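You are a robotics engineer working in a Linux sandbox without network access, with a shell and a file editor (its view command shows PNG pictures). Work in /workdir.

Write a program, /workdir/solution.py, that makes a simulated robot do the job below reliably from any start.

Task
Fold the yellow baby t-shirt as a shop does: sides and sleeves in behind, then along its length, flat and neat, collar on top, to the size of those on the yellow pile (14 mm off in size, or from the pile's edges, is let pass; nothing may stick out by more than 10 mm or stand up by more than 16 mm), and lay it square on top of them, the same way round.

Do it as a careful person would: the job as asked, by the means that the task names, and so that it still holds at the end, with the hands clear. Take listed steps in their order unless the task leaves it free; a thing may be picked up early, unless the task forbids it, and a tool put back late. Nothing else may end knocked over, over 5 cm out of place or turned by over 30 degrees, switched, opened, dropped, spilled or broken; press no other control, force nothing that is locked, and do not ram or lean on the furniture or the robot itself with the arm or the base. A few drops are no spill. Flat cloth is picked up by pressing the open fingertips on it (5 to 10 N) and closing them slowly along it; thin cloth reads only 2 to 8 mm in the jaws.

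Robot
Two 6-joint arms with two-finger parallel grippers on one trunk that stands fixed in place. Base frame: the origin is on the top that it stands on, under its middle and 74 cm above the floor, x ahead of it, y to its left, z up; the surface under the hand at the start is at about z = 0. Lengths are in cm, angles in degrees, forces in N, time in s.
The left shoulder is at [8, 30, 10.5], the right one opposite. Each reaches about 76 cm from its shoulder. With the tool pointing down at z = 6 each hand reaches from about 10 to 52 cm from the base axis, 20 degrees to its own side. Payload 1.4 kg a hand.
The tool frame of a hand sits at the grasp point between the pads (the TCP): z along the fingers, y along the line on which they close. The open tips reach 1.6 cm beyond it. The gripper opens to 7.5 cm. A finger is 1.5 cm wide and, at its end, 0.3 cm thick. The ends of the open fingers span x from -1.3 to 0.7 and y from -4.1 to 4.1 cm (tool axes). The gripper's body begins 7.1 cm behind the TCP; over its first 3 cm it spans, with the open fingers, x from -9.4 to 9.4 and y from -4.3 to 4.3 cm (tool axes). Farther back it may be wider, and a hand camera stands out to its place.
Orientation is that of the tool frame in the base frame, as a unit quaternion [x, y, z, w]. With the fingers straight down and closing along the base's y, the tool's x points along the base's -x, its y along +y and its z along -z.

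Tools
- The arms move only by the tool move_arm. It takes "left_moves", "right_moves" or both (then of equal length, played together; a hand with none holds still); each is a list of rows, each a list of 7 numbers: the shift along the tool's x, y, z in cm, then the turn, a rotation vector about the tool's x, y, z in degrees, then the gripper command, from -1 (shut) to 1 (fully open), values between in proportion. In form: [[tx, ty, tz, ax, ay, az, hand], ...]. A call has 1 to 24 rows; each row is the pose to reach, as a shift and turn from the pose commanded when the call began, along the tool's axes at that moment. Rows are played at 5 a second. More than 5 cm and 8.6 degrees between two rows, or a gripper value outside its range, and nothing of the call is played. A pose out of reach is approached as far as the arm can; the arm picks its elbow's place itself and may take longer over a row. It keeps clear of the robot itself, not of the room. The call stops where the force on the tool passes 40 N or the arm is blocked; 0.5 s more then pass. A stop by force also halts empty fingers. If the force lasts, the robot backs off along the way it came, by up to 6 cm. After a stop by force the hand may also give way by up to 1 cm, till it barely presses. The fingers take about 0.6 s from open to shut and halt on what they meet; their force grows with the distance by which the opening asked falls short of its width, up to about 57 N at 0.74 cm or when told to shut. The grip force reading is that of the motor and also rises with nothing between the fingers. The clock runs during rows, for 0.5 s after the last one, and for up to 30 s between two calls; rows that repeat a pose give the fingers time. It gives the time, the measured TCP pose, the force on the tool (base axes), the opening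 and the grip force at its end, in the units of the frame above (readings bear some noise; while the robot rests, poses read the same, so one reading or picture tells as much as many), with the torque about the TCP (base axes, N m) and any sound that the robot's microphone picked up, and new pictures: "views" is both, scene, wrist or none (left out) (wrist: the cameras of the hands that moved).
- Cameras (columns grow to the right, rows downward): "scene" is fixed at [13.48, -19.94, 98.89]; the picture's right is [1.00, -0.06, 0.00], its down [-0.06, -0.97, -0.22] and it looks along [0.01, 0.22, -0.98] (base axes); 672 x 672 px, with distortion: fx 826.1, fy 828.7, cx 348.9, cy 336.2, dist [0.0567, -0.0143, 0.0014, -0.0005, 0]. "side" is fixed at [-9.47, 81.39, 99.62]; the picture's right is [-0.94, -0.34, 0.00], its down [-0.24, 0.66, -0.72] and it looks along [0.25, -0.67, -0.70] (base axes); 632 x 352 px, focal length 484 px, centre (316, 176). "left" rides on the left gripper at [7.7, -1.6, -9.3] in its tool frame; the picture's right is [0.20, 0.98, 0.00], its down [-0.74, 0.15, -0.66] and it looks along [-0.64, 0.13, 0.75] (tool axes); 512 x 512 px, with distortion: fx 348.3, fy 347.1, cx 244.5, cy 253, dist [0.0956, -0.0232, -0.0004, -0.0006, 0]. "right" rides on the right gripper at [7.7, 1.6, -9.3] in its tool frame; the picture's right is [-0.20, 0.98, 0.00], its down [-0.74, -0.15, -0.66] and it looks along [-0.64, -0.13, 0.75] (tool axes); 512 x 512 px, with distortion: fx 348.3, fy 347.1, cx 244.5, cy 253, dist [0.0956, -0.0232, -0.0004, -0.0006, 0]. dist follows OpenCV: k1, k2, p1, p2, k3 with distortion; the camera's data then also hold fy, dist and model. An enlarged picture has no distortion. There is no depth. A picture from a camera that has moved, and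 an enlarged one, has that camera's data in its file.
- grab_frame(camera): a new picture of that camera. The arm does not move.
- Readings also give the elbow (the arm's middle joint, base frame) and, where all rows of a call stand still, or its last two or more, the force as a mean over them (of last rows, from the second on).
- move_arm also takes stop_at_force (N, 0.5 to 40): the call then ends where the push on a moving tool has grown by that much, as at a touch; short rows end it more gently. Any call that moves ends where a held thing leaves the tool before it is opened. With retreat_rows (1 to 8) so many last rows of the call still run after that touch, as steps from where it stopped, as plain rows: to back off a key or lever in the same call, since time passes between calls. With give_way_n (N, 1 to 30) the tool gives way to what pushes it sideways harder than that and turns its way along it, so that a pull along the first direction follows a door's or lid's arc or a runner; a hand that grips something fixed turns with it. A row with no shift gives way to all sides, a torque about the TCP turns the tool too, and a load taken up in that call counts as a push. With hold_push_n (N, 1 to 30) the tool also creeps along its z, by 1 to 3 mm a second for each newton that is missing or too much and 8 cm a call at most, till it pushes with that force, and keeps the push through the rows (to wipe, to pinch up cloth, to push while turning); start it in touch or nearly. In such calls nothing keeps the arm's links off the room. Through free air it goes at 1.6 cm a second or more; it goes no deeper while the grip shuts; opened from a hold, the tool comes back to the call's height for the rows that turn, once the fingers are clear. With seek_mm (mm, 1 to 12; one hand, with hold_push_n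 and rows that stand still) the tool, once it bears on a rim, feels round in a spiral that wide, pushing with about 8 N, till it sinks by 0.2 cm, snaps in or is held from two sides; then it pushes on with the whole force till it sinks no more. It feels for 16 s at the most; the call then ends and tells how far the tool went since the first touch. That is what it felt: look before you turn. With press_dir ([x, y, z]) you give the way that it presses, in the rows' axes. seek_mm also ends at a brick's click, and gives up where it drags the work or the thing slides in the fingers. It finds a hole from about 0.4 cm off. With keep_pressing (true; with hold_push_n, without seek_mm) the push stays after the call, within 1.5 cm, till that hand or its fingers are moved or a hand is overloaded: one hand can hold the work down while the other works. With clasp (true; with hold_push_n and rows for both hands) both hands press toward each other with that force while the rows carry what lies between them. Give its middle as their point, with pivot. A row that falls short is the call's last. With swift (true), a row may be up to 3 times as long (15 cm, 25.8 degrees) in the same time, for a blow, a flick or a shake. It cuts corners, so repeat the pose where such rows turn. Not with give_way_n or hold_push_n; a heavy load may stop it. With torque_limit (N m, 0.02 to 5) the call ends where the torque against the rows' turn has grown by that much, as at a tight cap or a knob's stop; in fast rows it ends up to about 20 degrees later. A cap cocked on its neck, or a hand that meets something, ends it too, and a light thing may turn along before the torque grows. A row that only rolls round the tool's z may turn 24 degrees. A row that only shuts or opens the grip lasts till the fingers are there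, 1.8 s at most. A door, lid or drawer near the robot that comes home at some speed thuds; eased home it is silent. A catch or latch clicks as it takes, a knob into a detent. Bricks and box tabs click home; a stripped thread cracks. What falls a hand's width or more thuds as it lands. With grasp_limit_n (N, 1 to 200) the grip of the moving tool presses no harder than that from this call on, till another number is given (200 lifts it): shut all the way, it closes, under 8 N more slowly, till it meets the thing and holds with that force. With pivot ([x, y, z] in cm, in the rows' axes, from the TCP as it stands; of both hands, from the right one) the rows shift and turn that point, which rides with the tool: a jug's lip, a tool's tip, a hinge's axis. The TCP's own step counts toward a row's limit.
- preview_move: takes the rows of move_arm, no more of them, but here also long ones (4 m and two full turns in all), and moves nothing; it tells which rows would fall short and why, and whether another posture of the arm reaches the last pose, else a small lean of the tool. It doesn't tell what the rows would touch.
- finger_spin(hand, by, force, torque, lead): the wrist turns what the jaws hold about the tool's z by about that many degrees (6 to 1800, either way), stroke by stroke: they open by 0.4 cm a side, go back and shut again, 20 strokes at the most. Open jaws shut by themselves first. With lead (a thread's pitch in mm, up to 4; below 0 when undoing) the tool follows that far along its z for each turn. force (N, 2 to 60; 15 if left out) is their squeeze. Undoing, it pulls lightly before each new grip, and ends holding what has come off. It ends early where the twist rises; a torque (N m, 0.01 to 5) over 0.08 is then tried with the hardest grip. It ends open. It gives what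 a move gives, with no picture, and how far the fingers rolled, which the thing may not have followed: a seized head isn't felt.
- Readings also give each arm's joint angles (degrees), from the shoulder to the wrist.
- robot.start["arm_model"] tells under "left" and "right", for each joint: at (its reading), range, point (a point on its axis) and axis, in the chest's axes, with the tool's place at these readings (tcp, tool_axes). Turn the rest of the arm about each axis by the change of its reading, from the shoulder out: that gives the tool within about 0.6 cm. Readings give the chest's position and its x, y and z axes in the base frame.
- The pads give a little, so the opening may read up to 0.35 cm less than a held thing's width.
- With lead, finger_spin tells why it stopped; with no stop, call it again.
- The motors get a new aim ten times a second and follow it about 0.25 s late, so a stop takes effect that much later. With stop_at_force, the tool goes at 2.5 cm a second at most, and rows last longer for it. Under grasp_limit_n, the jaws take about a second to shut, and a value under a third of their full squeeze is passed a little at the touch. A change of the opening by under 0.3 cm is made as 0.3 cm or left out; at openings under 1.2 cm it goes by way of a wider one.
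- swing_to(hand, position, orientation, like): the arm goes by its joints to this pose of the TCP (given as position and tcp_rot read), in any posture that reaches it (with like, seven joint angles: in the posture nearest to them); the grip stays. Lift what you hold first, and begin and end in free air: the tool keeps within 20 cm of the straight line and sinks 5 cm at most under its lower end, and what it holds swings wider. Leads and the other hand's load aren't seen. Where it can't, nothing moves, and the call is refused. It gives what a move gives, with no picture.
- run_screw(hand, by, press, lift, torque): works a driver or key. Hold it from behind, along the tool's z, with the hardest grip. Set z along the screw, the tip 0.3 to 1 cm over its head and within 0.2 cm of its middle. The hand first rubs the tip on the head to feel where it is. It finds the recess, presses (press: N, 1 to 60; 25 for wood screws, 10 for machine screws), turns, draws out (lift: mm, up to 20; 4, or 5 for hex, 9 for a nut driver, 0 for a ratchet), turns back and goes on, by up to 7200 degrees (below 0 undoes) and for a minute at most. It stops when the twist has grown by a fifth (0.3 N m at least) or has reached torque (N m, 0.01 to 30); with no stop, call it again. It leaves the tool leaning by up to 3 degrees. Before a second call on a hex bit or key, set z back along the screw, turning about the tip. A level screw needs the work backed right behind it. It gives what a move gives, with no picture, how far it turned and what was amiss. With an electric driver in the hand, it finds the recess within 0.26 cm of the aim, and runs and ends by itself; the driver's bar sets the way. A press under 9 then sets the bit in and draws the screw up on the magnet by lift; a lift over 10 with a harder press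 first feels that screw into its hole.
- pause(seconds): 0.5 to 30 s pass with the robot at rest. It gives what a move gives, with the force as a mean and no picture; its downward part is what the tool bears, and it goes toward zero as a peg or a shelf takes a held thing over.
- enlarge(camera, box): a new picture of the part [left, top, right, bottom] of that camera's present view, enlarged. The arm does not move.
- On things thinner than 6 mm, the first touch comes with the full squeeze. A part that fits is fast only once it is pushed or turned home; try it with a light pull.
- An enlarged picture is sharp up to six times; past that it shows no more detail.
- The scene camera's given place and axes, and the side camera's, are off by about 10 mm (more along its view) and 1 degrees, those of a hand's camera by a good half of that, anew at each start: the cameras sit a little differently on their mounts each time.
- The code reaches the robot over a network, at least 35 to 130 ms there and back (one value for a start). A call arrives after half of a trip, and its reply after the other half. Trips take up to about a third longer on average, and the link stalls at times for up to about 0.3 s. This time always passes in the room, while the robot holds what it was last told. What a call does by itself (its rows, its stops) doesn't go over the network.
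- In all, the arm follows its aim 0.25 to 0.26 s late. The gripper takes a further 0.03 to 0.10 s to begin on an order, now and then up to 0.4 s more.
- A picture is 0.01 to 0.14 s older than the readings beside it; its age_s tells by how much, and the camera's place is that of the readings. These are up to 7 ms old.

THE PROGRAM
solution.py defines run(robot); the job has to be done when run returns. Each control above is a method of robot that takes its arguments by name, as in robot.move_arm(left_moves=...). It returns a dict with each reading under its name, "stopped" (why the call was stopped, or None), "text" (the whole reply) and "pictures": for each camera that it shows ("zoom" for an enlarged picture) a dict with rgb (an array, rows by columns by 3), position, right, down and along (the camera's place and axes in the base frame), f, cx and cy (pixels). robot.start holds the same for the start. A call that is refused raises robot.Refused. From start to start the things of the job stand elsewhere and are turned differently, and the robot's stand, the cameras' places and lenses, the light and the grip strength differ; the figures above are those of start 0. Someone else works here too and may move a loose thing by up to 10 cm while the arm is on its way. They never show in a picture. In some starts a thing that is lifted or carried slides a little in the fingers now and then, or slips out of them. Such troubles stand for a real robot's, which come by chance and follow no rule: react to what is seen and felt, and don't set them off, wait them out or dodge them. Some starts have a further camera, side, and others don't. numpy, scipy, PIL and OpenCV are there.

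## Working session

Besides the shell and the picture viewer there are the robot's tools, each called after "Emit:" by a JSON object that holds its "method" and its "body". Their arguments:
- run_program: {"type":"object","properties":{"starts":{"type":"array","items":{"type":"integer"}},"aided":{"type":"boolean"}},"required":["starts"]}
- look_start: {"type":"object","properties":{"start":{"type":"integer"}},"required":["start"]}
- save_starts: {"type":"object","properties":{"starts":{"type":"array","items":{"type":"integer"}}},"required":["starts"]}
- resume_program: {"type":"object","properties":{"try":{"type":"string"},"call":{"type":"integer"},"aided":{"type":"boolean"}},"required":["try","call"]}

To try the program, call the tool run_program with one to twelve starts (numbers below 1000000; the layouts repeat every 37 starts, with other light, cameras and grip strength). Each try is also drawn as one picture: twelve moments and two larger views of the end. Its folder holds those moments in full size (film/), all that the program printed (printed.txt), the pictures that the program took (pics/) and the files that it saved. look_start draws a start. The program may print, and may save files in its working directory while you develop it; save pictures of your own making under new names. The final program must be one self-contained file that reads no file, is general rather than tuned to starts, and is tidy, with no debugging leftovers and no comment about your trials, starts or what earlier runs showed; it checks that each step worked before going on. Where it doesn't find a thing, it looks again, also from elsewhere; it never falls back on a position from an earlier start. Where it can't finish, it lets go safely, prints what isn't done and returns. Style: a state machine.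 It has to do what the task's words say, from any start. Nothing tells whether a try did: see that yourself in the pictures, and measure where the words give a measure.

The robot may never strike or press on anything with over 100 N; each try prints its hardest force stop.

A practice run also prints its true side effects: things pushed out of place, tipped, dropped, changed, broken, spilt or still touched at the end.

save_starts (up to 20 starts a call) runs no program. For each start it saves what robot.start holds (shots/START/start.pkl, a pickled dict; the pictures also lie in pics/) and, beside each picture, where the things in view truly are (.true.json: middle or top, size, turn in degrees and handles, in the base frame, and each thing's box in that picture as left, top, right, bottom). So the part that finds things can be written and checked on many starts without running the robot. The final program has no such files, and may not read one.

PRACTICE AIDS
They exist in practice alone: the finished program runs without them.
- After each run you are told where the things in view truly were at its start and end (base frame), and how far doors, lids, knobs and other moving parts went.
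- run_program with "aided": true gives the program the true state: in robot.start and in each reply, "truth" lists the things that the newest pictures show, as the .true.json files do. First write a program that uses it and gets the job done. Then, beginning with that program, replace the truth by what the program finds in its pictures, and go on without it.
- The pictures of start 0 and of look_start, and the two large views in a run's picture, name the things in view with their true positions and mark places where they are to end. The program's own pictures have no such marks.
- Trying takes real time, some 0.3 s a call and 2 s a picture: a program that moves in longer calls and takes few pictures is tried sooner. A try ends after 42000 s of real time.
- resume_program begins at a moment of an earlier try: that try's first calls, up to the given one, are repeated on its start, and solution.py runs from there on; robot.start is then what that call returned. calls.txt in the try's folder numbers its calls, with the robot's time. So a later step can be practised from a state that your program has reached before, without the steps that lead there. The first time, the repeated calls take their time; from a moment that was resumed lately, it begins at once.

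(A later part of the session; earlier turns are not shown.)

View /workdir/tmp/m0.jpg

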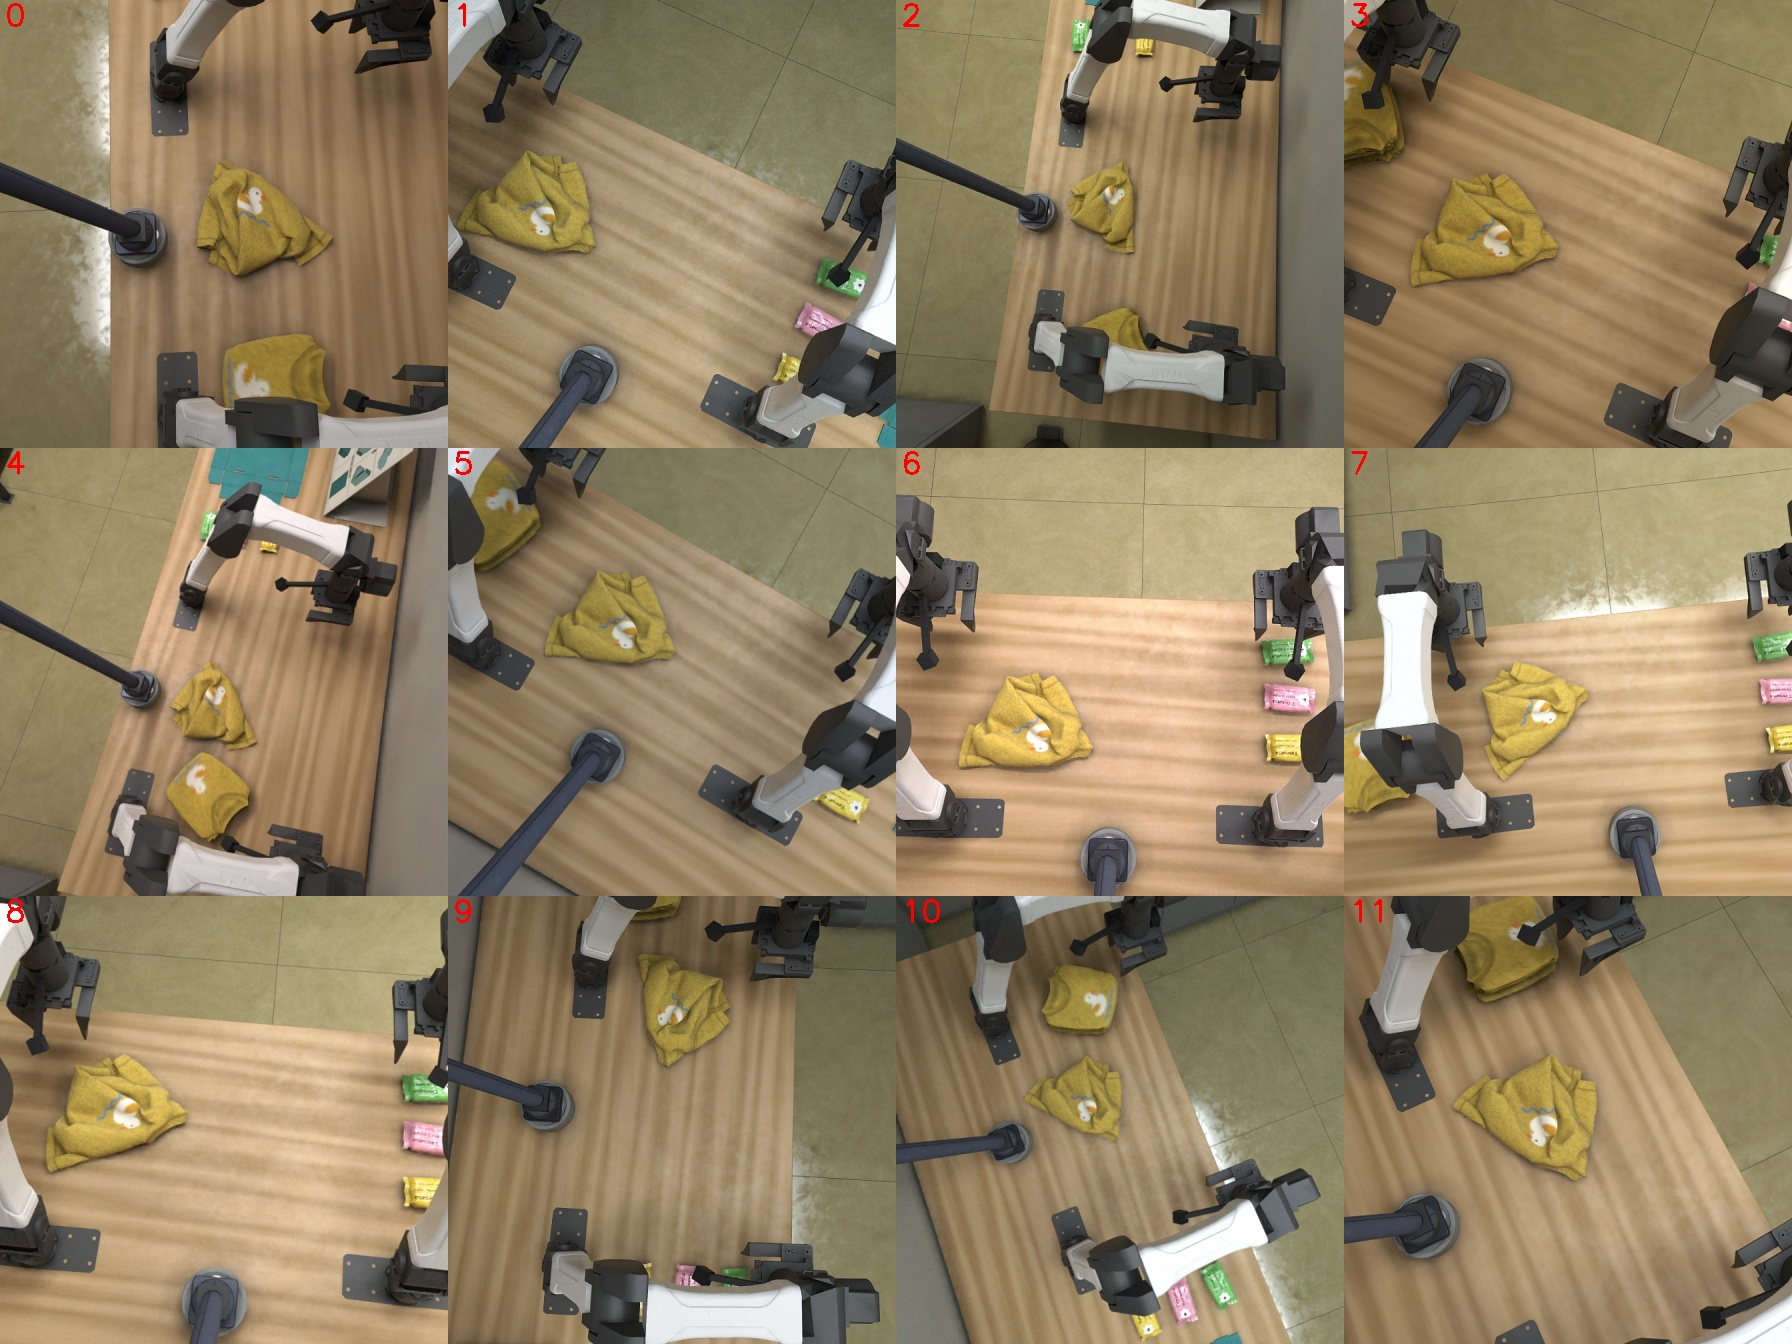

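View /workdir/tmp/m1.jpg

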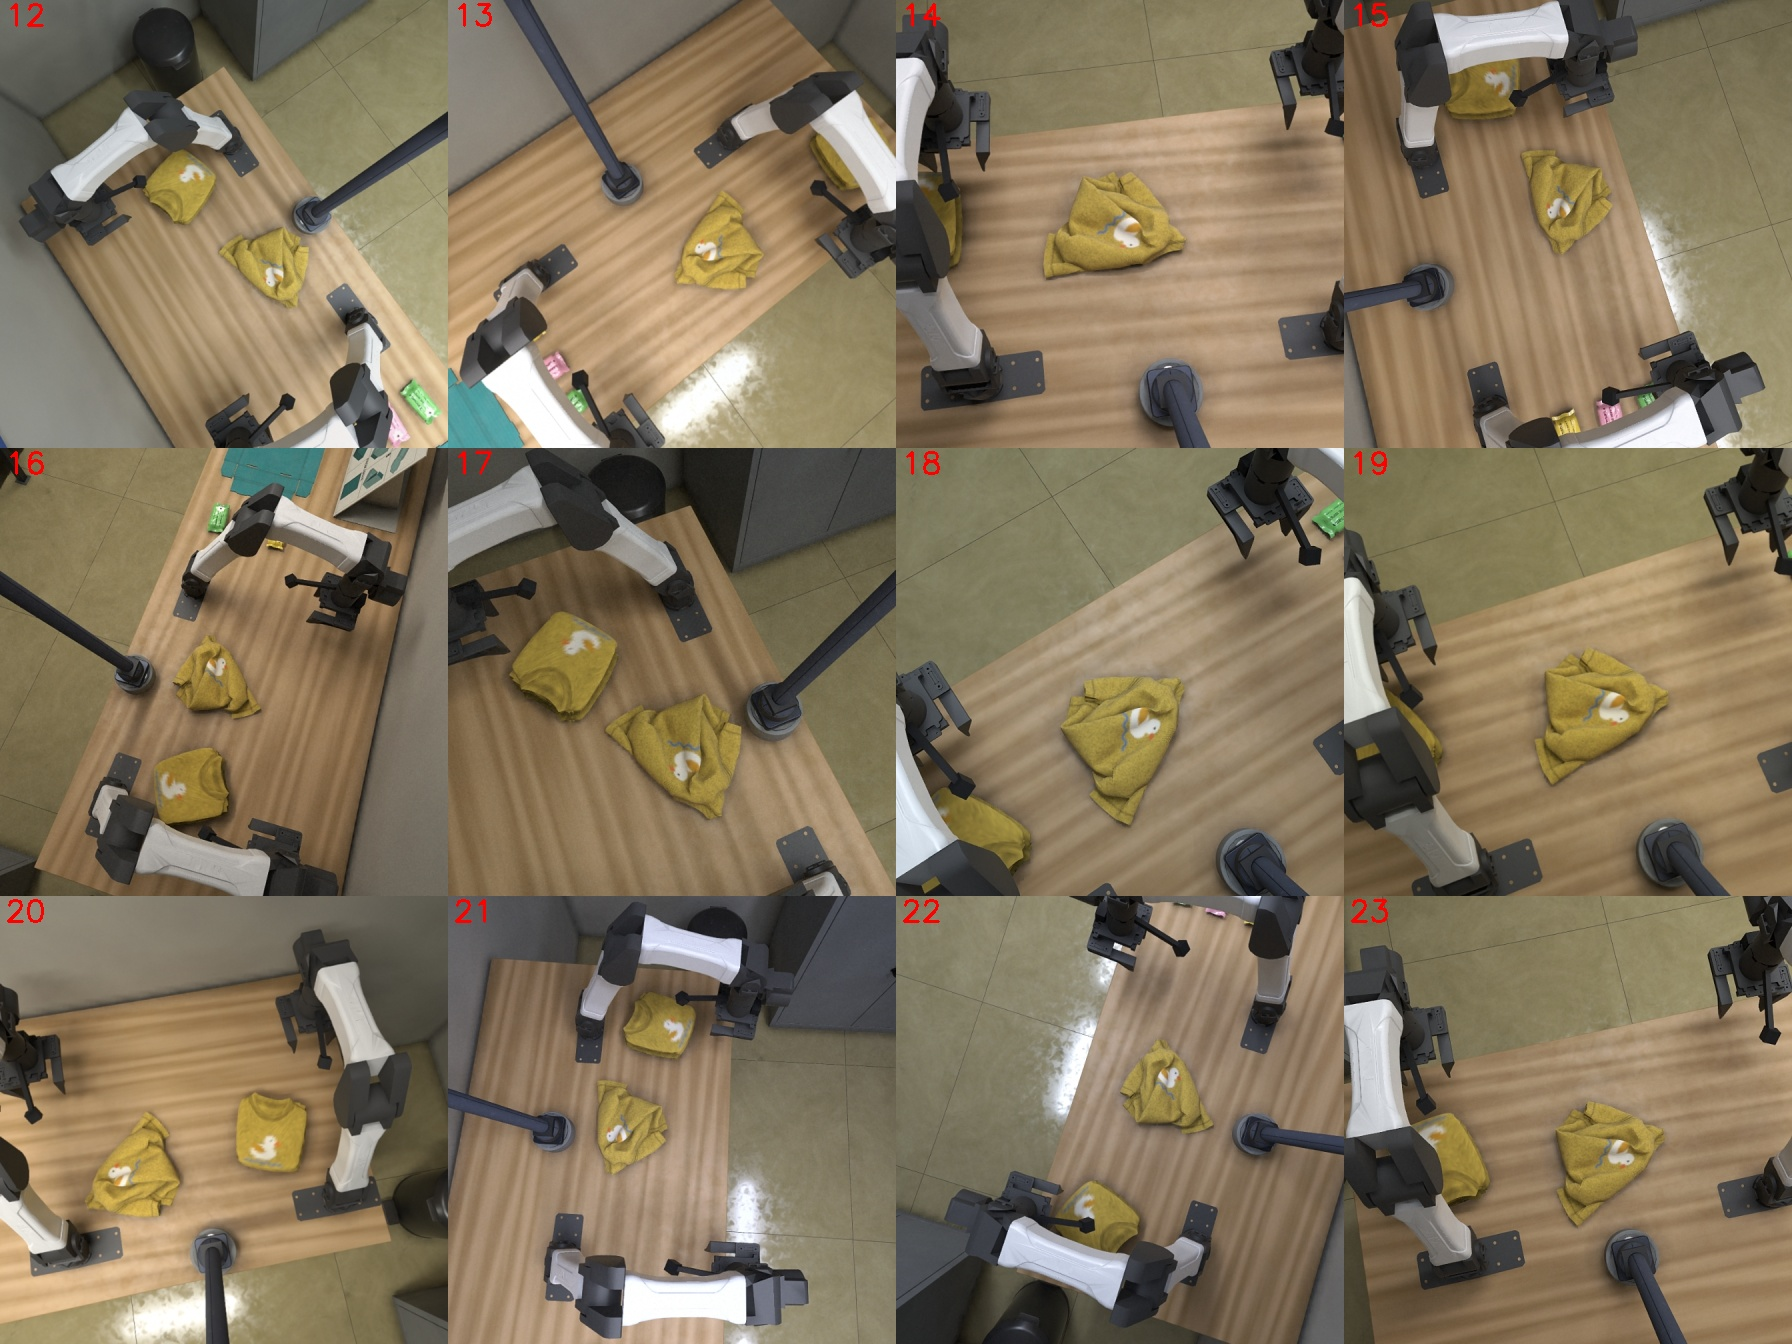

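View /workdir/tmp/m2.jpg

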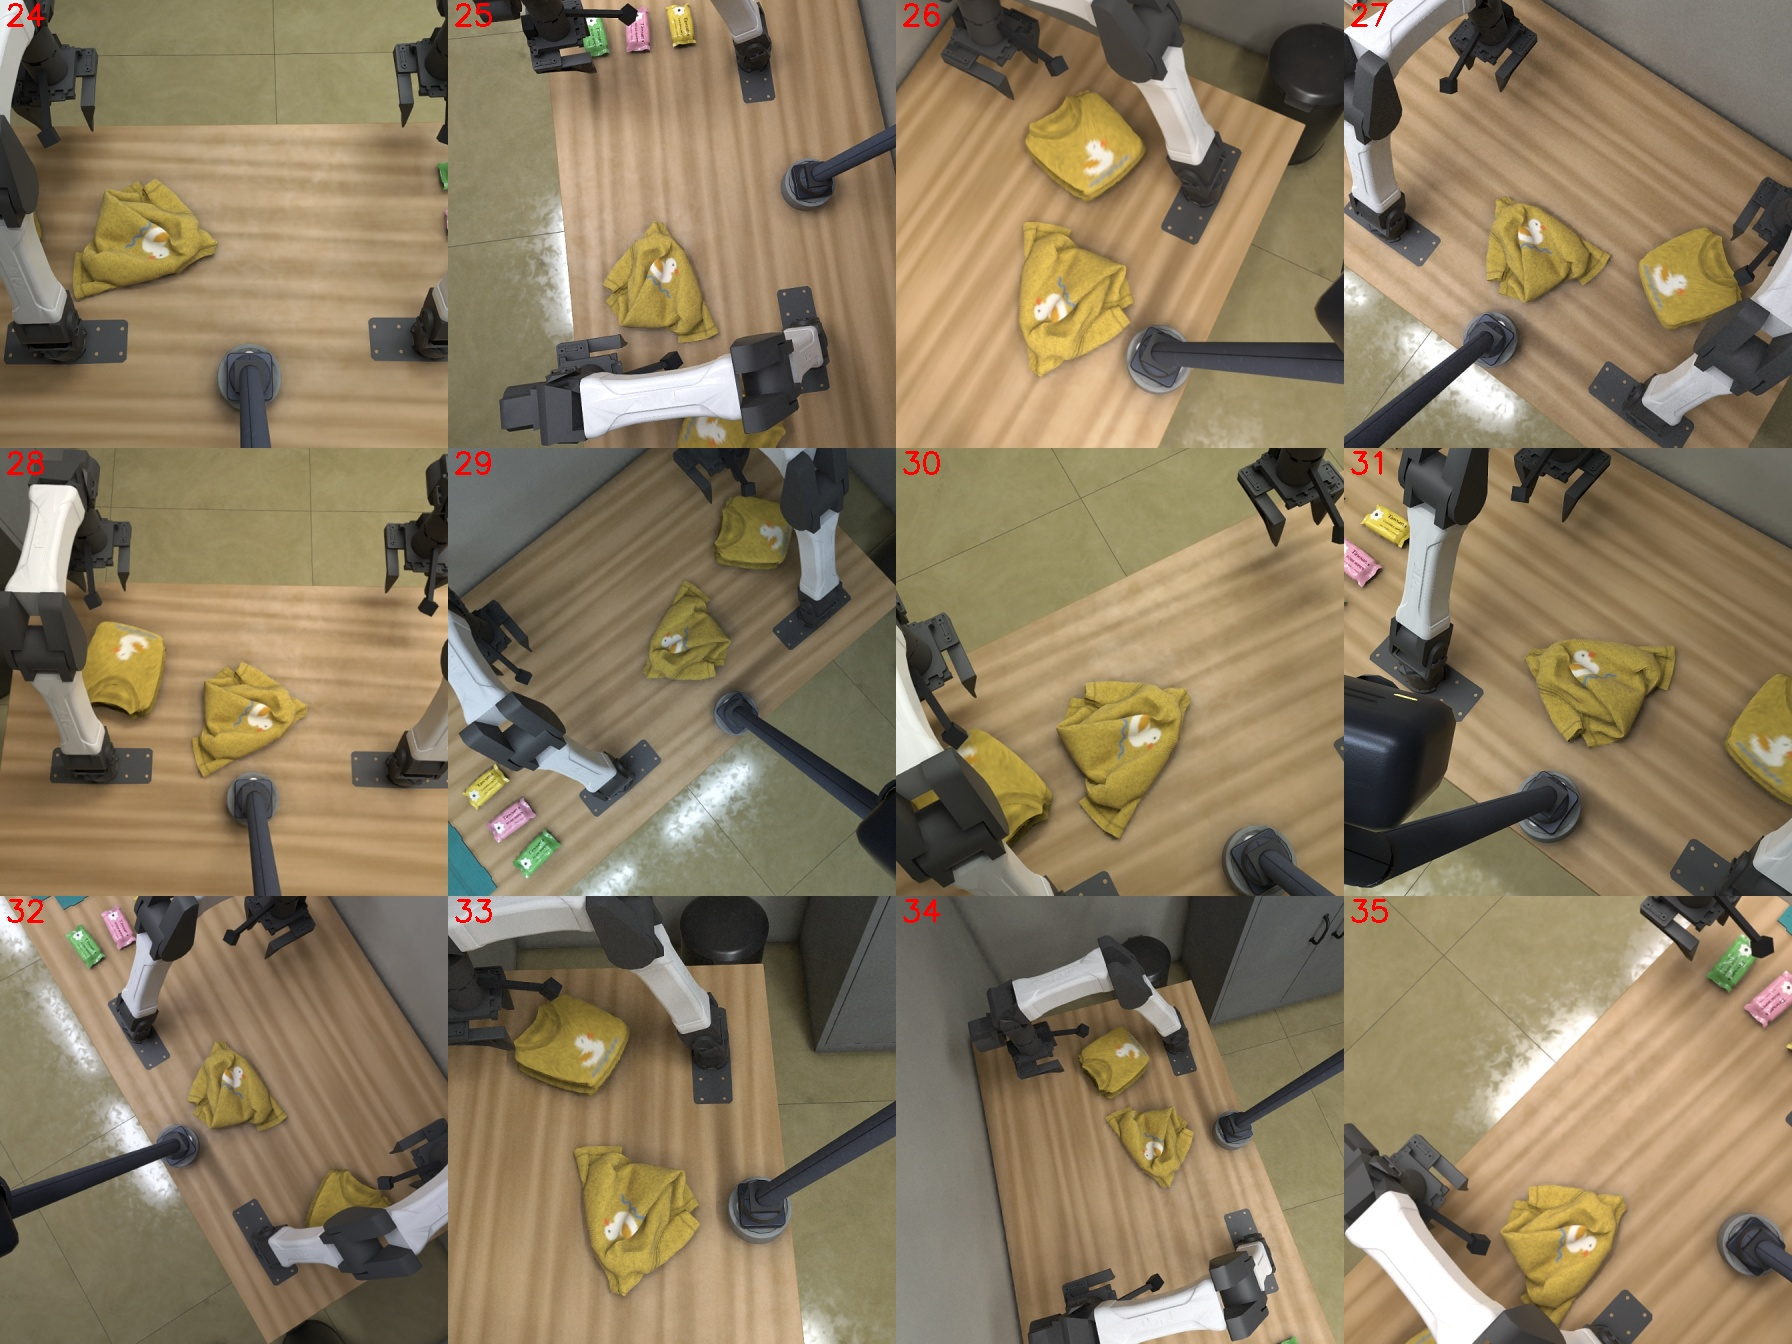

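```bash
cd /workdir; cat > tmp/lay.py <<'E'
import pickle,json,cv2,numpy as np,sys
for s in range(40):
    d=pickle.load(open(f'shots/{s}/start.pkl','rb'))
    t=json.load(open(f'shots/{s}/pics/000_scene.true.json'))
    p=d['pictures']['scene']
    sh=[x for x in t['things'] if x['name'].startswith('yellow')][0]
    pl=max([x for x in t['things'] if x['name'].startswith('folded')],key=lambda x:x['centre'][2],default=None)
    n=np.array(sh['neck'])-sh['centre']
    oc=np.array(sh['own_corners'])[:,:2]
    print(s,'side' in d['pictures'],round(p['f']),'shirt',sh['centre'][:2],round(np.degrees(np.arctan2(n[1],n[0]))),round(np.hypot(*n[:2]),1),sh['lies_open'],'pile',pl and (pl['centre'],pl['yaw'],pl['size'][:2]),[ (x['name'][:6],*x['centre'][:2]) for x in t['things'] if 'shirt' not in x['name'] and 'box ' not in x['name']][:2])
E
python3 tmp/lay.py
```

```text
0 True 826 shirt [20.5, 1.5] 116 8.8 0.35 pile ([22.5, -26.2, 5.0], -89.0, [16.3, 17.8]) [('aloe s', 5.5, 54.5)]
1 True 791 shirt [22.8, 23.2] -100 8.7 0.35 pile ([23.5, 52.0, 5.0], 106.0, [16.3, 17.8]) [('aloe s', 34.5, -34.5), ('rose s', 25.0, -34.5)]
2 True 549 shirt [17.6, 3.3] 74 8.7 0.35 pile ([23.2, -32.2, 5.0], -67.0, [16.3, 17.8]) [('camomi', 24.5, 54.5), ('aloe s', 5.5, 54.5)]
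3 True 842 shirt [23.9, 11.0] -81 8.8 0.35 pile ([33.9, 40.0, 5.0], 125.0, [16.3, 17.8]) [('aloe s', 39.5, -39.5), ('rose s', 30.0, -39.5)]
4 True 552 shirt [19.4, -1.1] 106 8.8 0.35 pile ([24.2, -21.5, 5.0], -120.0, [16.3, 17.8]) [('camomi', 24.5, 54.5), ('aloe s', 5.5, 54.5)]
5 True 738 shirt [23.8, 10.9] -87 8.8 0.35 pile ([29.3, 41.5, 5.0], 64.0, [16.3, 17.8]) [('aloe s', 34.5, -44.5), ('camomi', 15.5, -44.5)]
6 True 742 shirt [23.7, 16.8] -109 8.8 0.34 pile ([19.3, 54.0, 5.0], 95.0, [16.3, 17.8]) [('aloe s', 39.5, -34.5), ('rose s', 30.0, -34.5)]
7 True 688 shirt [26.4, 19.8] -76 8.8 0.35 pile ([19.2, 50.3, 5.0], 103.0, [16.3, 17.8]) [('aloe s', 34.5, -34.5), ('rose s', 25.0, -34.5)]
8 True 822 shirt [30.4, 22.0] -89 8.8 0.35 pile ([22.6, 51.8, 5.0], 89.0, [16.3, 17.8]) [('aloe s', 39.5, -34.5), ('rose s', 30.0, -34.5)]
9 True 701 shirt [26.0, 23.7] -100 8.7 0.35 pile ([16.0, 50.4, 5.0], 90.0, [16.3, 17.8]) [('aloe s', 39.5, -34.5), ('rose s', 30.0, -34.5)]
10 True 581 shirt [20.5, 4.6] -70 8.7 0.35 pile ([28.6, 26.8, 5.0], 58.0, [16.3, 17.8]) [('aloe s', 34.5, -49.5), ('rose s', 25.0, -49.5)]
11 True 873 shirt [24.3, 9.9] -82 8.7 0.35 pile ([31.4, 39.5, 5.0], 87.0, [16.3, 17.8]) [('aloe s', 39.5, -39.5), ('rose s', 30.0, -39.5)]
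12 True 542 shirt [15.9, 3.9] 83 8.8 0.34 pile ([24.6, -26.9, 5.0], -74.0, [16.3, 17.8]) [('camomi', 24.5, 54.5), ('rose s', 15.0, 54.5)]
13 True 594 shirt [27.5, 9.8] -91 8.7 0.35 pile ([28.4, 50.5, 5.0], 76.0, [16.3, 17.8]) [('aloe s', 34.5, -39.5), ('rose s', 25.0, -39.5)]
14 True 816 shirt [29.6, 6.1] -111 8.8 0.35 pile ([34.0, 40.0, 5.0], 84.0, [16.3, 17.8]) [('aloe s', 39.5, -44.5), ('rose s', 30.0, -44.5)]
15 True 624 shirt [35.4, 10.8] -113 8.7 0.35 pile ([23.9, 41.3, 5.0], 71.0, [16.3, 17.8]) [('aloe s', 39.5, -39.5), ('rose s', 30.0, -39.5)]
16 True 554 shirt [20.2, 4.6] 115 8.7 0.35 pile ([23.8, -21.9, 5.0], -61.0, [16.3, 17.8]) [('camomi', 24.5, 54.5), ('rose s', 15.0, 54.5)]
17 True 817 shirt [17.0, -0.8] 92 8.8 0.35 pile ([31.4, -22.9, 5.0], -54.0, [16.3, 17.8]) [('camomi', 24.5, 54.5)]
18 True 843 shirt [27.8, 6.1] -80 8.8 0.35 pile ([25.7, 36.3, 5.0], 113.0, [16.3, 17.8]) [('aloe s', 39.5, -49.5), ('rose s', 30.0, -49.5)]
19 True 858 shirt [26.4, 3.5] -99 8.7 0.35 pile ([31.6, 39.1, 5.0], 112.0, [16.3, 17.8]) [('aloe s', 39.5, -44.5), ('rose s', 30.0, -44.5)]
20 True 631 shirt [20.2, 13.7] 113 8.8 0.35 pile ([23.5, -17.6, 5.0], -109.0, [16.3, 17.8]) []
21 True 568 shirt [18.8, 3.4] -103 8.7 0.35 pile ([25.3, 30.6, 5.0], 73.0, [16.3, 17.8]) [('rose s', 25.0, -54.5), ('camomi', 15.5, -54.5)]
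22 True 573 shirt [24.3, -2.8] -67 8.8 0.35 pile ([30.1, 31.6, 5.0], 65.0, [16.3, 17.8]) [('rose s', 25.0, -54.5), ('camomi', 15.5, -54.5)]
23 True 744 shirt [20.3, 1.3] -83 8.8 0.34 pile ([24.9, 32.3, 5.0], 100.0, [16.3, 17.8]) []
24 True 831 shirt [23.7, 18.8] -97 8.8 0.35 pile ([27.3, 45.3, 5.0], 113.0, [16.3, 17.8]) [('aloe s', 34.5, -39.5), ('rose s', 25.0, -39.5)]
25 True 710 shirt [33.2, 16.7] -96 8.7 0.35 pile ([23.2, 44.7, 5.0], 59.0, [16.3, 17.8]) [('aloe s', 39.5, -39.5), ('rose s', 30.0, -39.5)]
26 True 916 shirt [17.4, -3.2] 98 8.7 0.34 pile ([27.4, -26.9, 5.0], -111.0, [16.3, 17.8]) []
27 True 757 shirt [17.8, 2.9] 71 8.8 0.35 pile ([31.0, -23.9, 5.0], -124.0, [16.3, 17.8]) []
28 True 714 shirt [16.7, 2.3] -83 8.8 0.34 pile ([25.1, 26.4, 5.0], 75.0, [16.3, 17.8]) []
29 True 621 shirt [20.3, -3.3] 92 8.8 0.35 pile ([29.6, -31.2, 5.0], -52.0, [16.3, 17.8]) [('camomi', 24.5, 54.5), ('rose s', 15.0, 54.5)]
30 True 899 shirt [25.5, 9.6] -81 8.7 0.35 pile ([27.3, 31.6, 5.0], 107.0, [16.3, 17.8]) [('aloe s', 39.5, -49.5)]
31 True 916 shirt [21.0, 4.8] 103 8.8 0.35 pile ([30.5, -24.1, 5.0], -99.0, [16.3, 17.8]) [('camomi', 24.5, 54.5), ('rose s', 15.0, 54.5)]
32 True 609 shirt [17.2, 4.2] 74 8.7 0.35 pile ([25.6, -33.6, 5.0], -62.0, [16.3, 17.8]) [('camomi', 24.5, 54.5), ('rose s', 15.0, 54.5)]
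33 True 916 shirt [19.8, -1.3] 81 8.7 0.34 pile ([30.9, -31.1, 5.0], -118.0, [16.3, 17.8]) []
34 True 550 shirt [20.5, -4.1] 89 8.7 0.35 pile ([25.3, -27.9, 5.0], -69.0, [16.3, 17.8]) [('rose s', 15.0, 54.5), ('aloe s', 5.5, 54.5)]
35 True 822 shirt [23.1, 22.8] -102 8.8 0.35 pile ([21.1, 52.3, 5.0], 83.0, [16.3, 17.8]) [('aloe s', 34.5, -34.5), ('rose s', 25.0, -34.5)]
36 True 542 shirt [17.8, -1.2] -111 8.8 0.35 pile ([25.9, 29.5, 5.0], 98.0, [16.3, 17.8]) [('aloe s', 29.5, -49.5), ('rose s', 20.0, -49.5)]
37 True 916 shirt [20.5, 1.5] 116 8.8 0.35 pile ([22.5, -26.2, 5.0], -89.0, [16.3, 17.8]) [('rose s', 15.0, 54.5), ('aloe s', 5.5, 54.5)]
38 True 812 shirt [22.8, 23.2] -100 8.7 0.35 pile ([22.7, 51.4, 1.0], 105.0, [16.3, 17.8]) [('aloe s', 34.5, -34.5), ('rose s', 25.0, -34.5)]
39 True 684 shirt [17.6, 3.3] 74 8.7 0.35 pile ([23.2, -32.2, 5.0], -67.0, [16.3, 17.8]) [('camomi', 24.5, 54.5), ('rose s', 15.0, 54.5)]
```

```bash
cd /workdir; cat > solution.py <<'E'
import numpy as np, time, os, cv2
def run(robot):
    print(os.getcwd(), os.path.exists('/workdir/tmp'), __file__)
    t=time.time()
    r=robot.enlarge(camera='scene',box=[280,220,520,460])
    print(time.time()-t, r.keys(), {k:(v if k!='rgb' else v.shape) for k,v in r['pictures']['zoom'].items()})
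    t=time.time()
    r=robot.move_arm(left_moves=[[0,0,-2*i,0,0,0,1] for i in range(1,6)],right_moves=[[0,0,-2*i,0,0,0,1] for i in range(1,6)],views='none')
    print(time.time()-t, r['text'])
    t=time.time()
    r=robot.swing_to(hand='right',position=[35,-50,25],orientation=[0,1,0,0])
    print(time.time()-t, r['text'])
    t=time.time()
    r=robot.grab_frame(camera='scene')
    print(time.time()-t, r['text'], r.keys())
    r=robot.enlarge(camera='scene',box=[320,480,512,672])
    r=robot.preview_move(left_moves=[[0,-70,0,0,0,0,1]])
    print(r)
    t=time.time()
    r=robot.pause(seconds=5)
    print(time.time()-t, r['text'])
    print(r.get('truth'))
E
```

```text
(no output)
```

Emit:
{"method": "run_program", "body": {"starts": [0], "aided": true}}

```text
start 0: the program crashed; ended at 1 s after 3 calls; force stops 0; side effects: none; picture: runs/003_start0/film.png
truly, at the start (base frame, cm): yellow baby t-shirt middle [20.5, 1.5, 1.7], its own corners (two of the hem, then the upper outer ends) [[21.0, 5.8, 0.2], [18.4, 2.6, 0.2], [28.9, -4.2, 0.2], [13.4, -1.0, 1.2]], the middle of its top edge [16.7, 9.4, 0.3], 35% lying open; folded baby t-shirt middle [22.5, -26.2, 5.0], turned -89.0 degrees; folded baby t-shirt middle [22.9, -26.9, 3.0], turned -88.0 degrees; folded baby t-shirt middle [23.2, -26.4, 1.0], turned -91.0 degrees; aloe sample pack middle [5.5, 54.5, 1.2], turned -86.0 degrees
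truly, at the end (base frame, cm): yellow baby t-shirt middle [20.5, 1.5, 1.7], its own corners (two of the hem, then the upper outer ends) [[21.0, 5.8, 0.2], [18.4, 2.6, 0.2], [28.9, -4.2, 0.2], [13.4, -1.0, 1.2]], the middle of its top edge [16.7, 9.4, 0.3], 35% lying open; folded baby t-shirt middle [22.5, -26.2, 5.0], turned -89.0 degrees; folded baby t-shirt middle [22.9, -26.9, 3.0], turned -88.0 degrees; folded baby t-shirt middle [23.2, -26.4, 1.0], turned -91.0 degrees; aloe sample pack middle [5.5, 54.5, 1.2], turned -86.0 degrees
/workdir/runs/003_start0 True solution.py
0.6301834583282471 dict_keys(['stopped', 'text', '2.80 times; it has an f, cx and cy of its own', 'truth', 'pictures']) {'position': array([ 13.48, -19.94,  98.89]), 'right': array([ 0.9981, -0.0616,  0.    ]), 'down': array([-0.06  , -0.9733, -0.2216]), 'along': array([ 0.0136,  0.2212, -0.9751]), 'f': 2317.2, 'cx': 193.0, 'cy': 325.5, 'age_s': 0.05, 'rgb': (672, 672, 3)}
0.6379647254943848 time_s: 1.1
left_position: [39.79, 29.52, 14.93]
left_tcp_rot: [0.001, 1.0, -0.003, -0.006]
left_force: [-5.5, -0.7, -2.3]
left_moment: [-0.02, -0.04, -0.04]
left_opening: 7.5
left_gripper_force: 0.0
left_joint angles: [0.6, 26.3, 0.0, 66.7, 87.7, 89.6, 0.5]
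left_elbow: [19.7, 29.9, 34.21]
left hand out of reach, approached as far as the arm can: row 2 (row 2: joint 4 at its end (1 is at the shoulder); short by 1.8 cm and 0.0 degrees)
right_position: [39.87, -29.71, 14.46]
right_tcp_rot: [-0.009, 1.0, 0.004, -0.013]
right_force: [-2.0, -0.6, -1.2]
right_moment: [0.0, -0.03, -0.06]
right_opening: 7.5
right_gripper_force: 0.0
right_joint angles: [0.4, 27.2, 0.0, 66.6, 87.7, 89.5, -0.7]
right_elbow: [20.1, -29.91, 34.01]
right hand out of reach, approached as far as the arm can: row 2 (row 2: joint 4 at its end (1 is at the shoulder); short by 2.0 cm and 0.0 degrees)
left joints allow a turn about the tool's z of: [120.0, -120.0]
right joints allow a turn about the tool's z of: [120.0, -120.0]
chest position: [0.02, -0.01, 10.49]
chest axes: [[1.0, 0.0, 0.0], [0.0, 1.0, 0.0], [0.0, 0.0, 1.0]]
Traceback (most recent call last):
  File "solution.py", line 11, in run
    r=robot.swing_to(hand='right',position=[35,-50,25],orientation=[0,1,0,0])
Refused: it found no way there; nothing moved
```

```bash
cd /workdir; ls -R runs/003_start0; cat runs/003_start0/calls.txt
```

```text
runs/003_start0:
calls.txt
film
film.png
pics
printed.txt
solution.py

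runs/003_start0/film:
00_0s.png
01_0s.png
02_0s.png
03_0s.png
04_0s.png
05_0s.png
06_1s.png
07_1s.png
08_1s.png
09_1s.png
10_1s.png
11_1s.png

runs/003_start0/pics:
000_left.json
000_left.png
000_right.json
000_right.png
000_scene.json
000_scene.png
000_side.json
000_side.png
001_zoom.json
001_zoom.png
1 0.1 s enlarge
2 1.1 s move_arm
```

View /workdir/runs/003_start0/film.png

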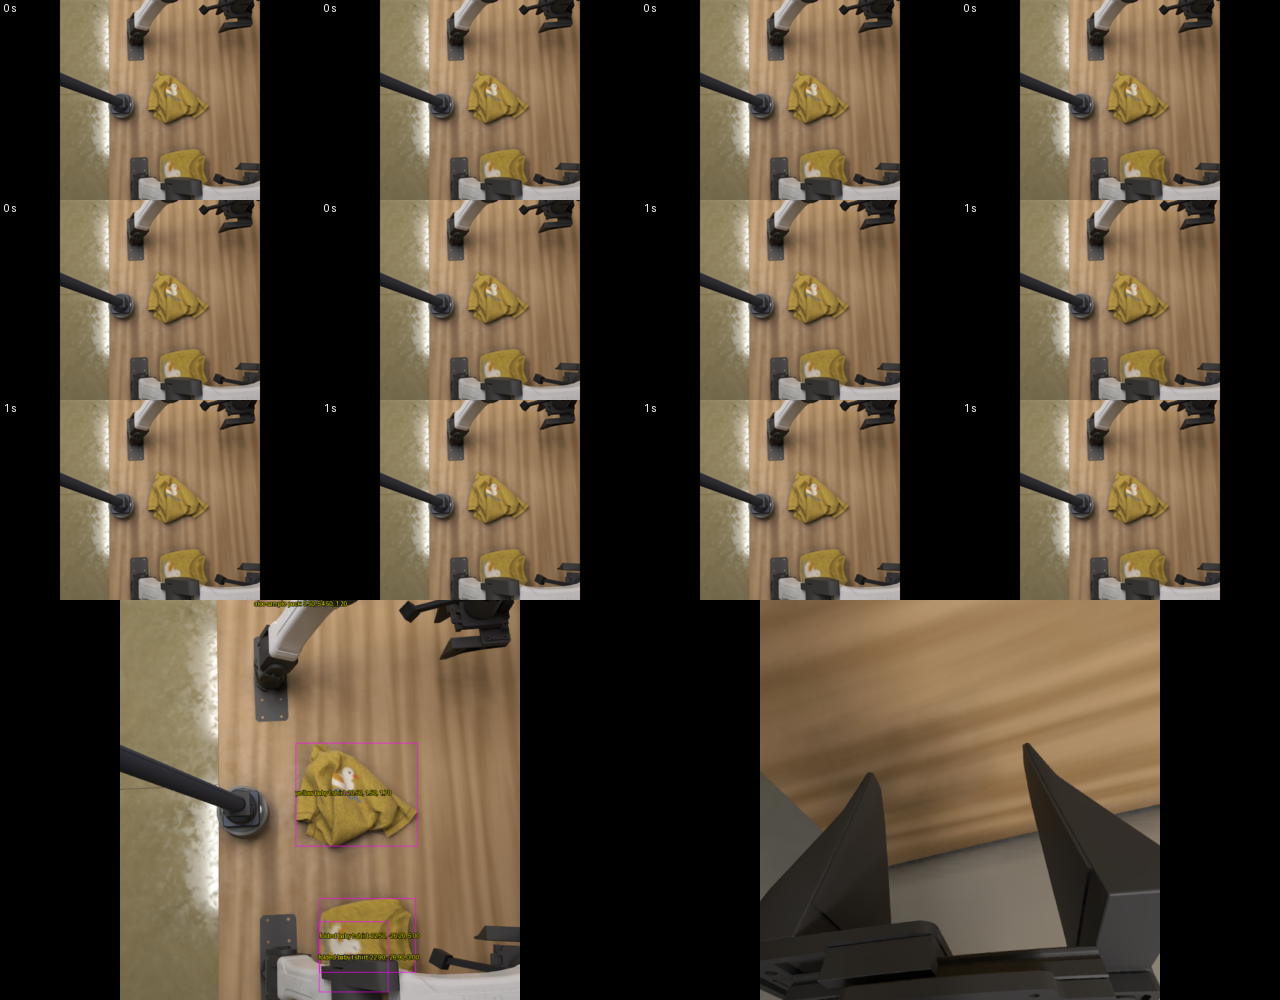

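```bash
cd /workdir; cat > tmp/z.py <<'E'
import json,cv2,numpy as np
c=json.load(open('runs/003_start0/pics/001_zoom.json'));im=cv2.imread('runs/003_start0/pics/001_zoom.png')
im=cv2.resize(im,None,fx=1.5,fy=1.5,interpolation=cv2.INTER_CUBIC)
R=np.array([c['right'],c['down'],c['along']])
for n,p in zip(['h0','h1','s0','s1','neck'],[[21.0, 5.8, 0.2], [18.4, 2.6, 0.2], [28.9, -4.2, 0.2], [13.4, -1.0, 1.2],[16.7, 9.4, 0.3]]):
    q=R@(np.array(p)-c['position']);u=(c['f']*q[:2]/q[2]+[c['cx'],c['cy']])*1.5
    cv2.circle(im,tuple(u.astype(int)),5,(0,0,255),-1);cv2.putText(im,n,tuple(u.astype(int)+5),0,.7,(255,0,0),2)
cv2.imwrite('tmp/a.jpg',im)
E
python3 tmp/z.py
```

```text
(no output)
```

View /workdir/tmp/a.jpg

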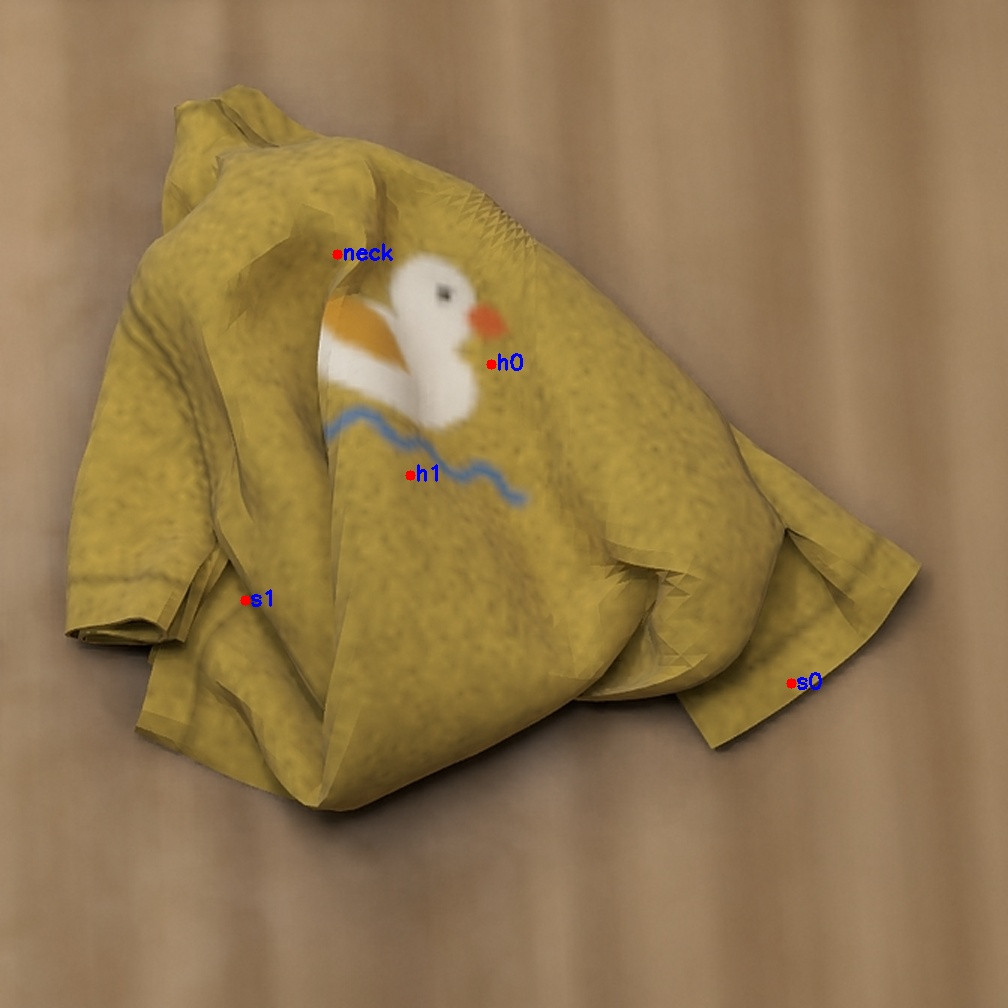

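```bash
cd /workdir; mkdir -p dev; cat > dev/lib.py <<'E'
import numpy as np, cv2, time, pickle, os
from scipy.spatial.transform import Rotation as Rot, Slerp
A=np.array
HANDS=('left','right')
def unit(v):
    v=np.asarray(v,float); return v/np.linalg.norm(v)
DOWN=Rot.from_quat([0,1,0,0])
def orient(yaw=0,lean=0,lean_dir=None):
    """fingers down, camera side away from direction yaw; fingers lean toward lean_dir"""
    if lean_dir is None: lean_dir=yaw
    a=np.radians(lean_dir)
    return Rot.from_rotvec(np.radians(lean)*A([np.sin(a),-np.cos(a),0]))*Rot.from_euler('z',yaw,degrees=True)*DOWN
class Kin:
    def __init__(s,m,chest):
        idx=[0,1,3,4,5,6]; s.idx=idx
        s.at=np.radians(A(m['at'])[idx]); s.rng=np.radians(A(m['range'])[idx])
        s.pt=A(m['point'])[idx]+chest; s.ax=A(m['axis'])[idx]; s.ax/=np.linalg.norm(s.ax,axis=1)[:,None]
        s.tcp=A(m['tcp'])+chest; s.R=Rot.from_matrix(A(m['tool_axes']).T).as_matrix()
    def fk(s,q):
        R=np.eye(3);t=np.zeros(3);P=[];X=[]
        for i in range(6):
            p=R@s.pt[i]+t;a=R@s.ax[i];P.append(p);X.append(a)
            Q=cv2.Rodrigues(a*(q[i]-s.at[i]))[0]
            R=Q@R;t=Q@(t-p)+p
        return R@s.tcp+t,R@s.R,A(P),A(X)
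    def ik(s,pos,rot,q=None,it=40):
        R=rot.as_matrix(); q=s.at.copy() if q is None else q.copy()
        for _ in range(it):
            p,Rc,P,X=s.fk(q)
            e=np.r_[pos-p,20*cv2.Rodrigues(R@Rc.T)[0].ravel()]
            if np.abs(e).max()<.01: break
            J=np.vstack([np.cross(X,p-P).T,20*X.T])
            d=np.linalg.solve(J.T@J+.5*np.eye(6),J.T@e)
            q=q+d*min(1,.4/np.abs(d).max())
        margin=np.degrees(min((q-s.rng[:,0]).min(),(s.rng[:,1]-q).min()))
        return q,(margin if np.abs(e).max()<.05 else -99)
def project(c,P):
    P=np.atleast_2d(P); R=A([c['right'],c['down'],c['along']]); q=(P-c['position'])@R.T
    x=q[:,:2]/q[:,2:]
    if c.get('dist') is not None:
        k1,k2,p1,p2,k3=c['dist']; r2=(x**2).sum(1); u,v=x.T; g=1+k1*r2+k2*r2**2+k3*r2**3
        x=np.c_[u*g+2*p1*u*v+p2*(r2+2*u*u),v*g+p1*(r2+2*v*v)+2*p2*u*v]
    return x*[c['f'],c.get('fy',c['f'])]+[c['cx'],c['cy']]
def topview(c,z=0,x=(-5,65),y=(-45,45),res=10):
    X,Y=np.meshgrid(x[1]-np.arange(int((x[1]-x[0])*res))/res,y[1]-np.arange(int((y[1]-y[0])*res))/res,indexing='ij')
    u=project(c,np.c_[X.ravel(),Y.ravel(),np.full(X.size,z)]).astype(np.float32).reshape(*X.shape,2)
    return cv2.remap(np.ascontiguousarray(c['rgb']),u[...,0],u[...,1],cv2.INTER_CUBIC)
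class Bot:
    def __init__(s,robot,state=None):
        s.robot=robot; s.r=robot.start; s.n=0
        if state: s.__dict__.update(pickle.load(open(state,'rb'))); return
        s.kin={h:Kin(s.r['arm_model'][h],A(s.r['chest position'])) for h in HANDS}
        s.cmd={h:s.pose(h) for h in HANDS}; s.grip={h:1. for h in HANDS}
    def save(s,name='state.pkl'):
        pickle.dump({k:getattr(s,k) for k in('kin','cmd','grip','r')},open(name,'wb'))
    def pose(s,h): return A(s.r[h+'_position']),Rot.from_quat(s.r[h+'_tcp_rot'])
    def joints(s,h): return np.radians(A(s.r[h+'_joint angles'])[[0,1,3,4,5,6]])
    def shirt(s):
        t=s.r.get('truth') or []
        if isinstance(t,dict): t=t['things']
        return next((x for x in t if x['name'].startswith('yellow')),None)
    def show(s,tag=''):
        o=f"{tag} t={s.r['time_s']}"
        for h in HANDS:
            p,R=s.pose(h); o+=f" | {h[0]} {p} d={np.round(p-s.cmd[h][0],2)} a={np.round((R*s.cmd[h][1].inv()).as_rotvec(degrees=True),1)} F={s.r[h+'_force']} o={s.r[h+'_opening']}"
        print(o, s.r['stopped'] or '')
        for l in s.r['text'].split('\n'):
            if 'reach' in l or 'left the' in l or 'sound' in l: print('   !!',l)
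    def go(s,speed=15,turn=35,hold=0,tag='',**kw):
        """left/right = list of (pos,rot,grip) waypoints (None keeps)"""
        paths={h:kw.pop(h) for h in HANDS if h in kw}
        paths={h:(p if isinstance(p,list) else [p]) for h,p in paths.items()}
        cur={h:(*s.cmd[h],s.grip[h]) for h in paths}; rows={h:[] for h in paths}
        for i in range(max(map(len,paths.values()))):
            nxt={}
            for h,p in paths.items():
                w=list(p[min(i,len(p)-1)])+[None,None]
                nxt[h]=(cur[h][0] if w[0] is None else A(w[0],float),cur[h][1] if w[1] is None else w[1],cur[h][2] if w[2] is None else w[2])
            n=max(max(np.linalg.norm(nxt[h][0]-cur[h][0])/(speed/5),np.degrees((nxt[h][1]*cur[h][1].inv()).magnitude())/(turn/5),abs(nxt[h][2]-cur[h][2])/kw.get('gstep',2)) for h in paths)
            n=max(1,int(np.ceil(n-1e-6)))
            for h in paths:
                rv=(nxt[h][1]*cur[h][1].inv()).as_rotvec()
                for k in range(1,n+1):
                    f=k/n; rows[h].append((cur[h][0]*(1-f)+nxt[h][0]*f,Rot.from_rotvec(rv*f)*cur[h][1],cur[h][2]*(1-f)+nxt[h][2]*f))
            cur=nxt
        kw.pop('gstep',None)
        for h in paths: rows[h]+=[rows[h][-1]]*hold
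        N=len(next(iter(rows.values())))
        views=kw.pop('views','none')
        for a in range(0,N,24):
            args={}
            for h in paths:
                p0,R0=s.cmd[h]
                args[h+'_moves']=[[*map(float,R0.inv().apply(p-p0)),*map(float,(R0.inv()*R).as_rotvec(degrees=True)),float(np.clip(g,-1,1))] for p,R,g in rows[h][a:a+24]]
            s.r=s.robot.move_arm(**args,**kw,views=views if a+24>=N else 'none')
            for h in paths:
                p,R,g=rows[h][a:a+24][-1]; s.cmd[h]=(p,R); s.grip[h]=g
            if s.r['stopped'] or 'out of reach' in s.r['text']:
                s.show(tag+' STOP')
                for h in paths: s.cmd[h]=s.pose(h)
                return False
        s.show(tag); return True
    def swing(s,h,pos,rot):
        s.r=s.robot.swing_to(hand=h,position=[float(v) for v in pos],orientation=[float(v) for v in rot.as_quat()]); s.cmd[h]=(A(pos,float),rot); s.show('swing')
    def snap(s,name,cams=('scene','side')):
        ims=[]
        for c in cams:
            try: r=s.robot.grab_frame(camera=c)
            except s.robot.Refused: continue
            p=r['pictures'][c]
            im=topview(p,res=8) if c=='scene' else p['rgb']
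            ims.append(cv2.resize(im,(im.shape[1]*560//im.shape[0],560)))
            t=r.get('truth')
            if t and c=='scene':
                t=t['things'] if isinstance(t,dict) else t
                for x in t:
                    if x['name'].startswith('yellow'): print('   truth',name,{k:x[k] for k in('centre','top_z','own_corners','neck','lies_open') if k in x})
        cv2.imwrite(name+'.jpg',np.hstack(ims)[...,::-1])
E
cat > tmp/k.py <<'E'
import sys;sys.path.insert(0,'dev')
from lib import *
d=pickle.load(open('shots/0/start.pkl','rb'))
k=Kin(d['arm_model']['left'],A(d['chest position']))
print('min lean (radial) for radius r / height z')
print('r  ',list(range(0,60,5)))
for r in range(10,70,5):
    o=[]
    for z in range(0,60,5):
        ok=[l for l in range(-40,131,5) if k.ik(A([6+r,30,z+1.]),orient(0,l))[1]>2]
        o.append(f'{min(ok)}..{max(ok)}' if ok else '-')
    print(r,' '.join(f'{x:>8}' for x in o))
E
python3 tmp/k.py
```

```text
min lean (radial) for radius r / height z
r   [0, 5, 10, 15, 20, 25, 30, 35, 40, 45, 50, 55]
10  -40..35  -40..40  -15..50   15..55   30..65   45..75   55..90  60..100  70..110  80..130  85..130  95..130
15  -40..45  -40..50  -20..60    0..65   20..75   35..85   45..95  55..105  65..120  70..130  80..130  90..130
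20  -40..50  -30..65  -15..70    0..75   15..85   25..95  40..105  50..130  60..130  70..130  80..130  90..130
25  -35..55  -25..65  -15..75    0..90  15..100  25..110  35..125  45..130  55..130  65..130  75..130  90..130
30  -25..60  -20..70  -10..80    0..90  15..100  25..115  35..125  45..130  55..130  65..130  75..130  90..130
35  -20..75  -10..85   -5..90   5..100  15..110  25..115  35..125  45..130  55..130  65..130  80..130  90..130
40  -10..80   -5..85    5..90  10..100  20..110  30..115  40..120  50..130  60..130  70..130  80..130  95..130
45    0..80    5..90   10..95  20..100  25..110  35..115  45..120  55..130  65..130  75..130  85..130  95..130
50   10..85   15..90   20..95  25..105  35..110  40..115  50..120  60..130  70..130  80..130  90..130 100..130
55   20..90   25..95  30..100  35..105  45..110  50..120  60..125  65..130  75..130  85..130  95..130 110..130
60   30..95  35..100  40..105  45..110  50..115  60..120  65..130  75..130  85..130  95..130 105..130 120..130
65  45..105  45..105  50..110  55..115  60..120  70..130  75..130  85..130  95..130 105..130 120..130        -
```

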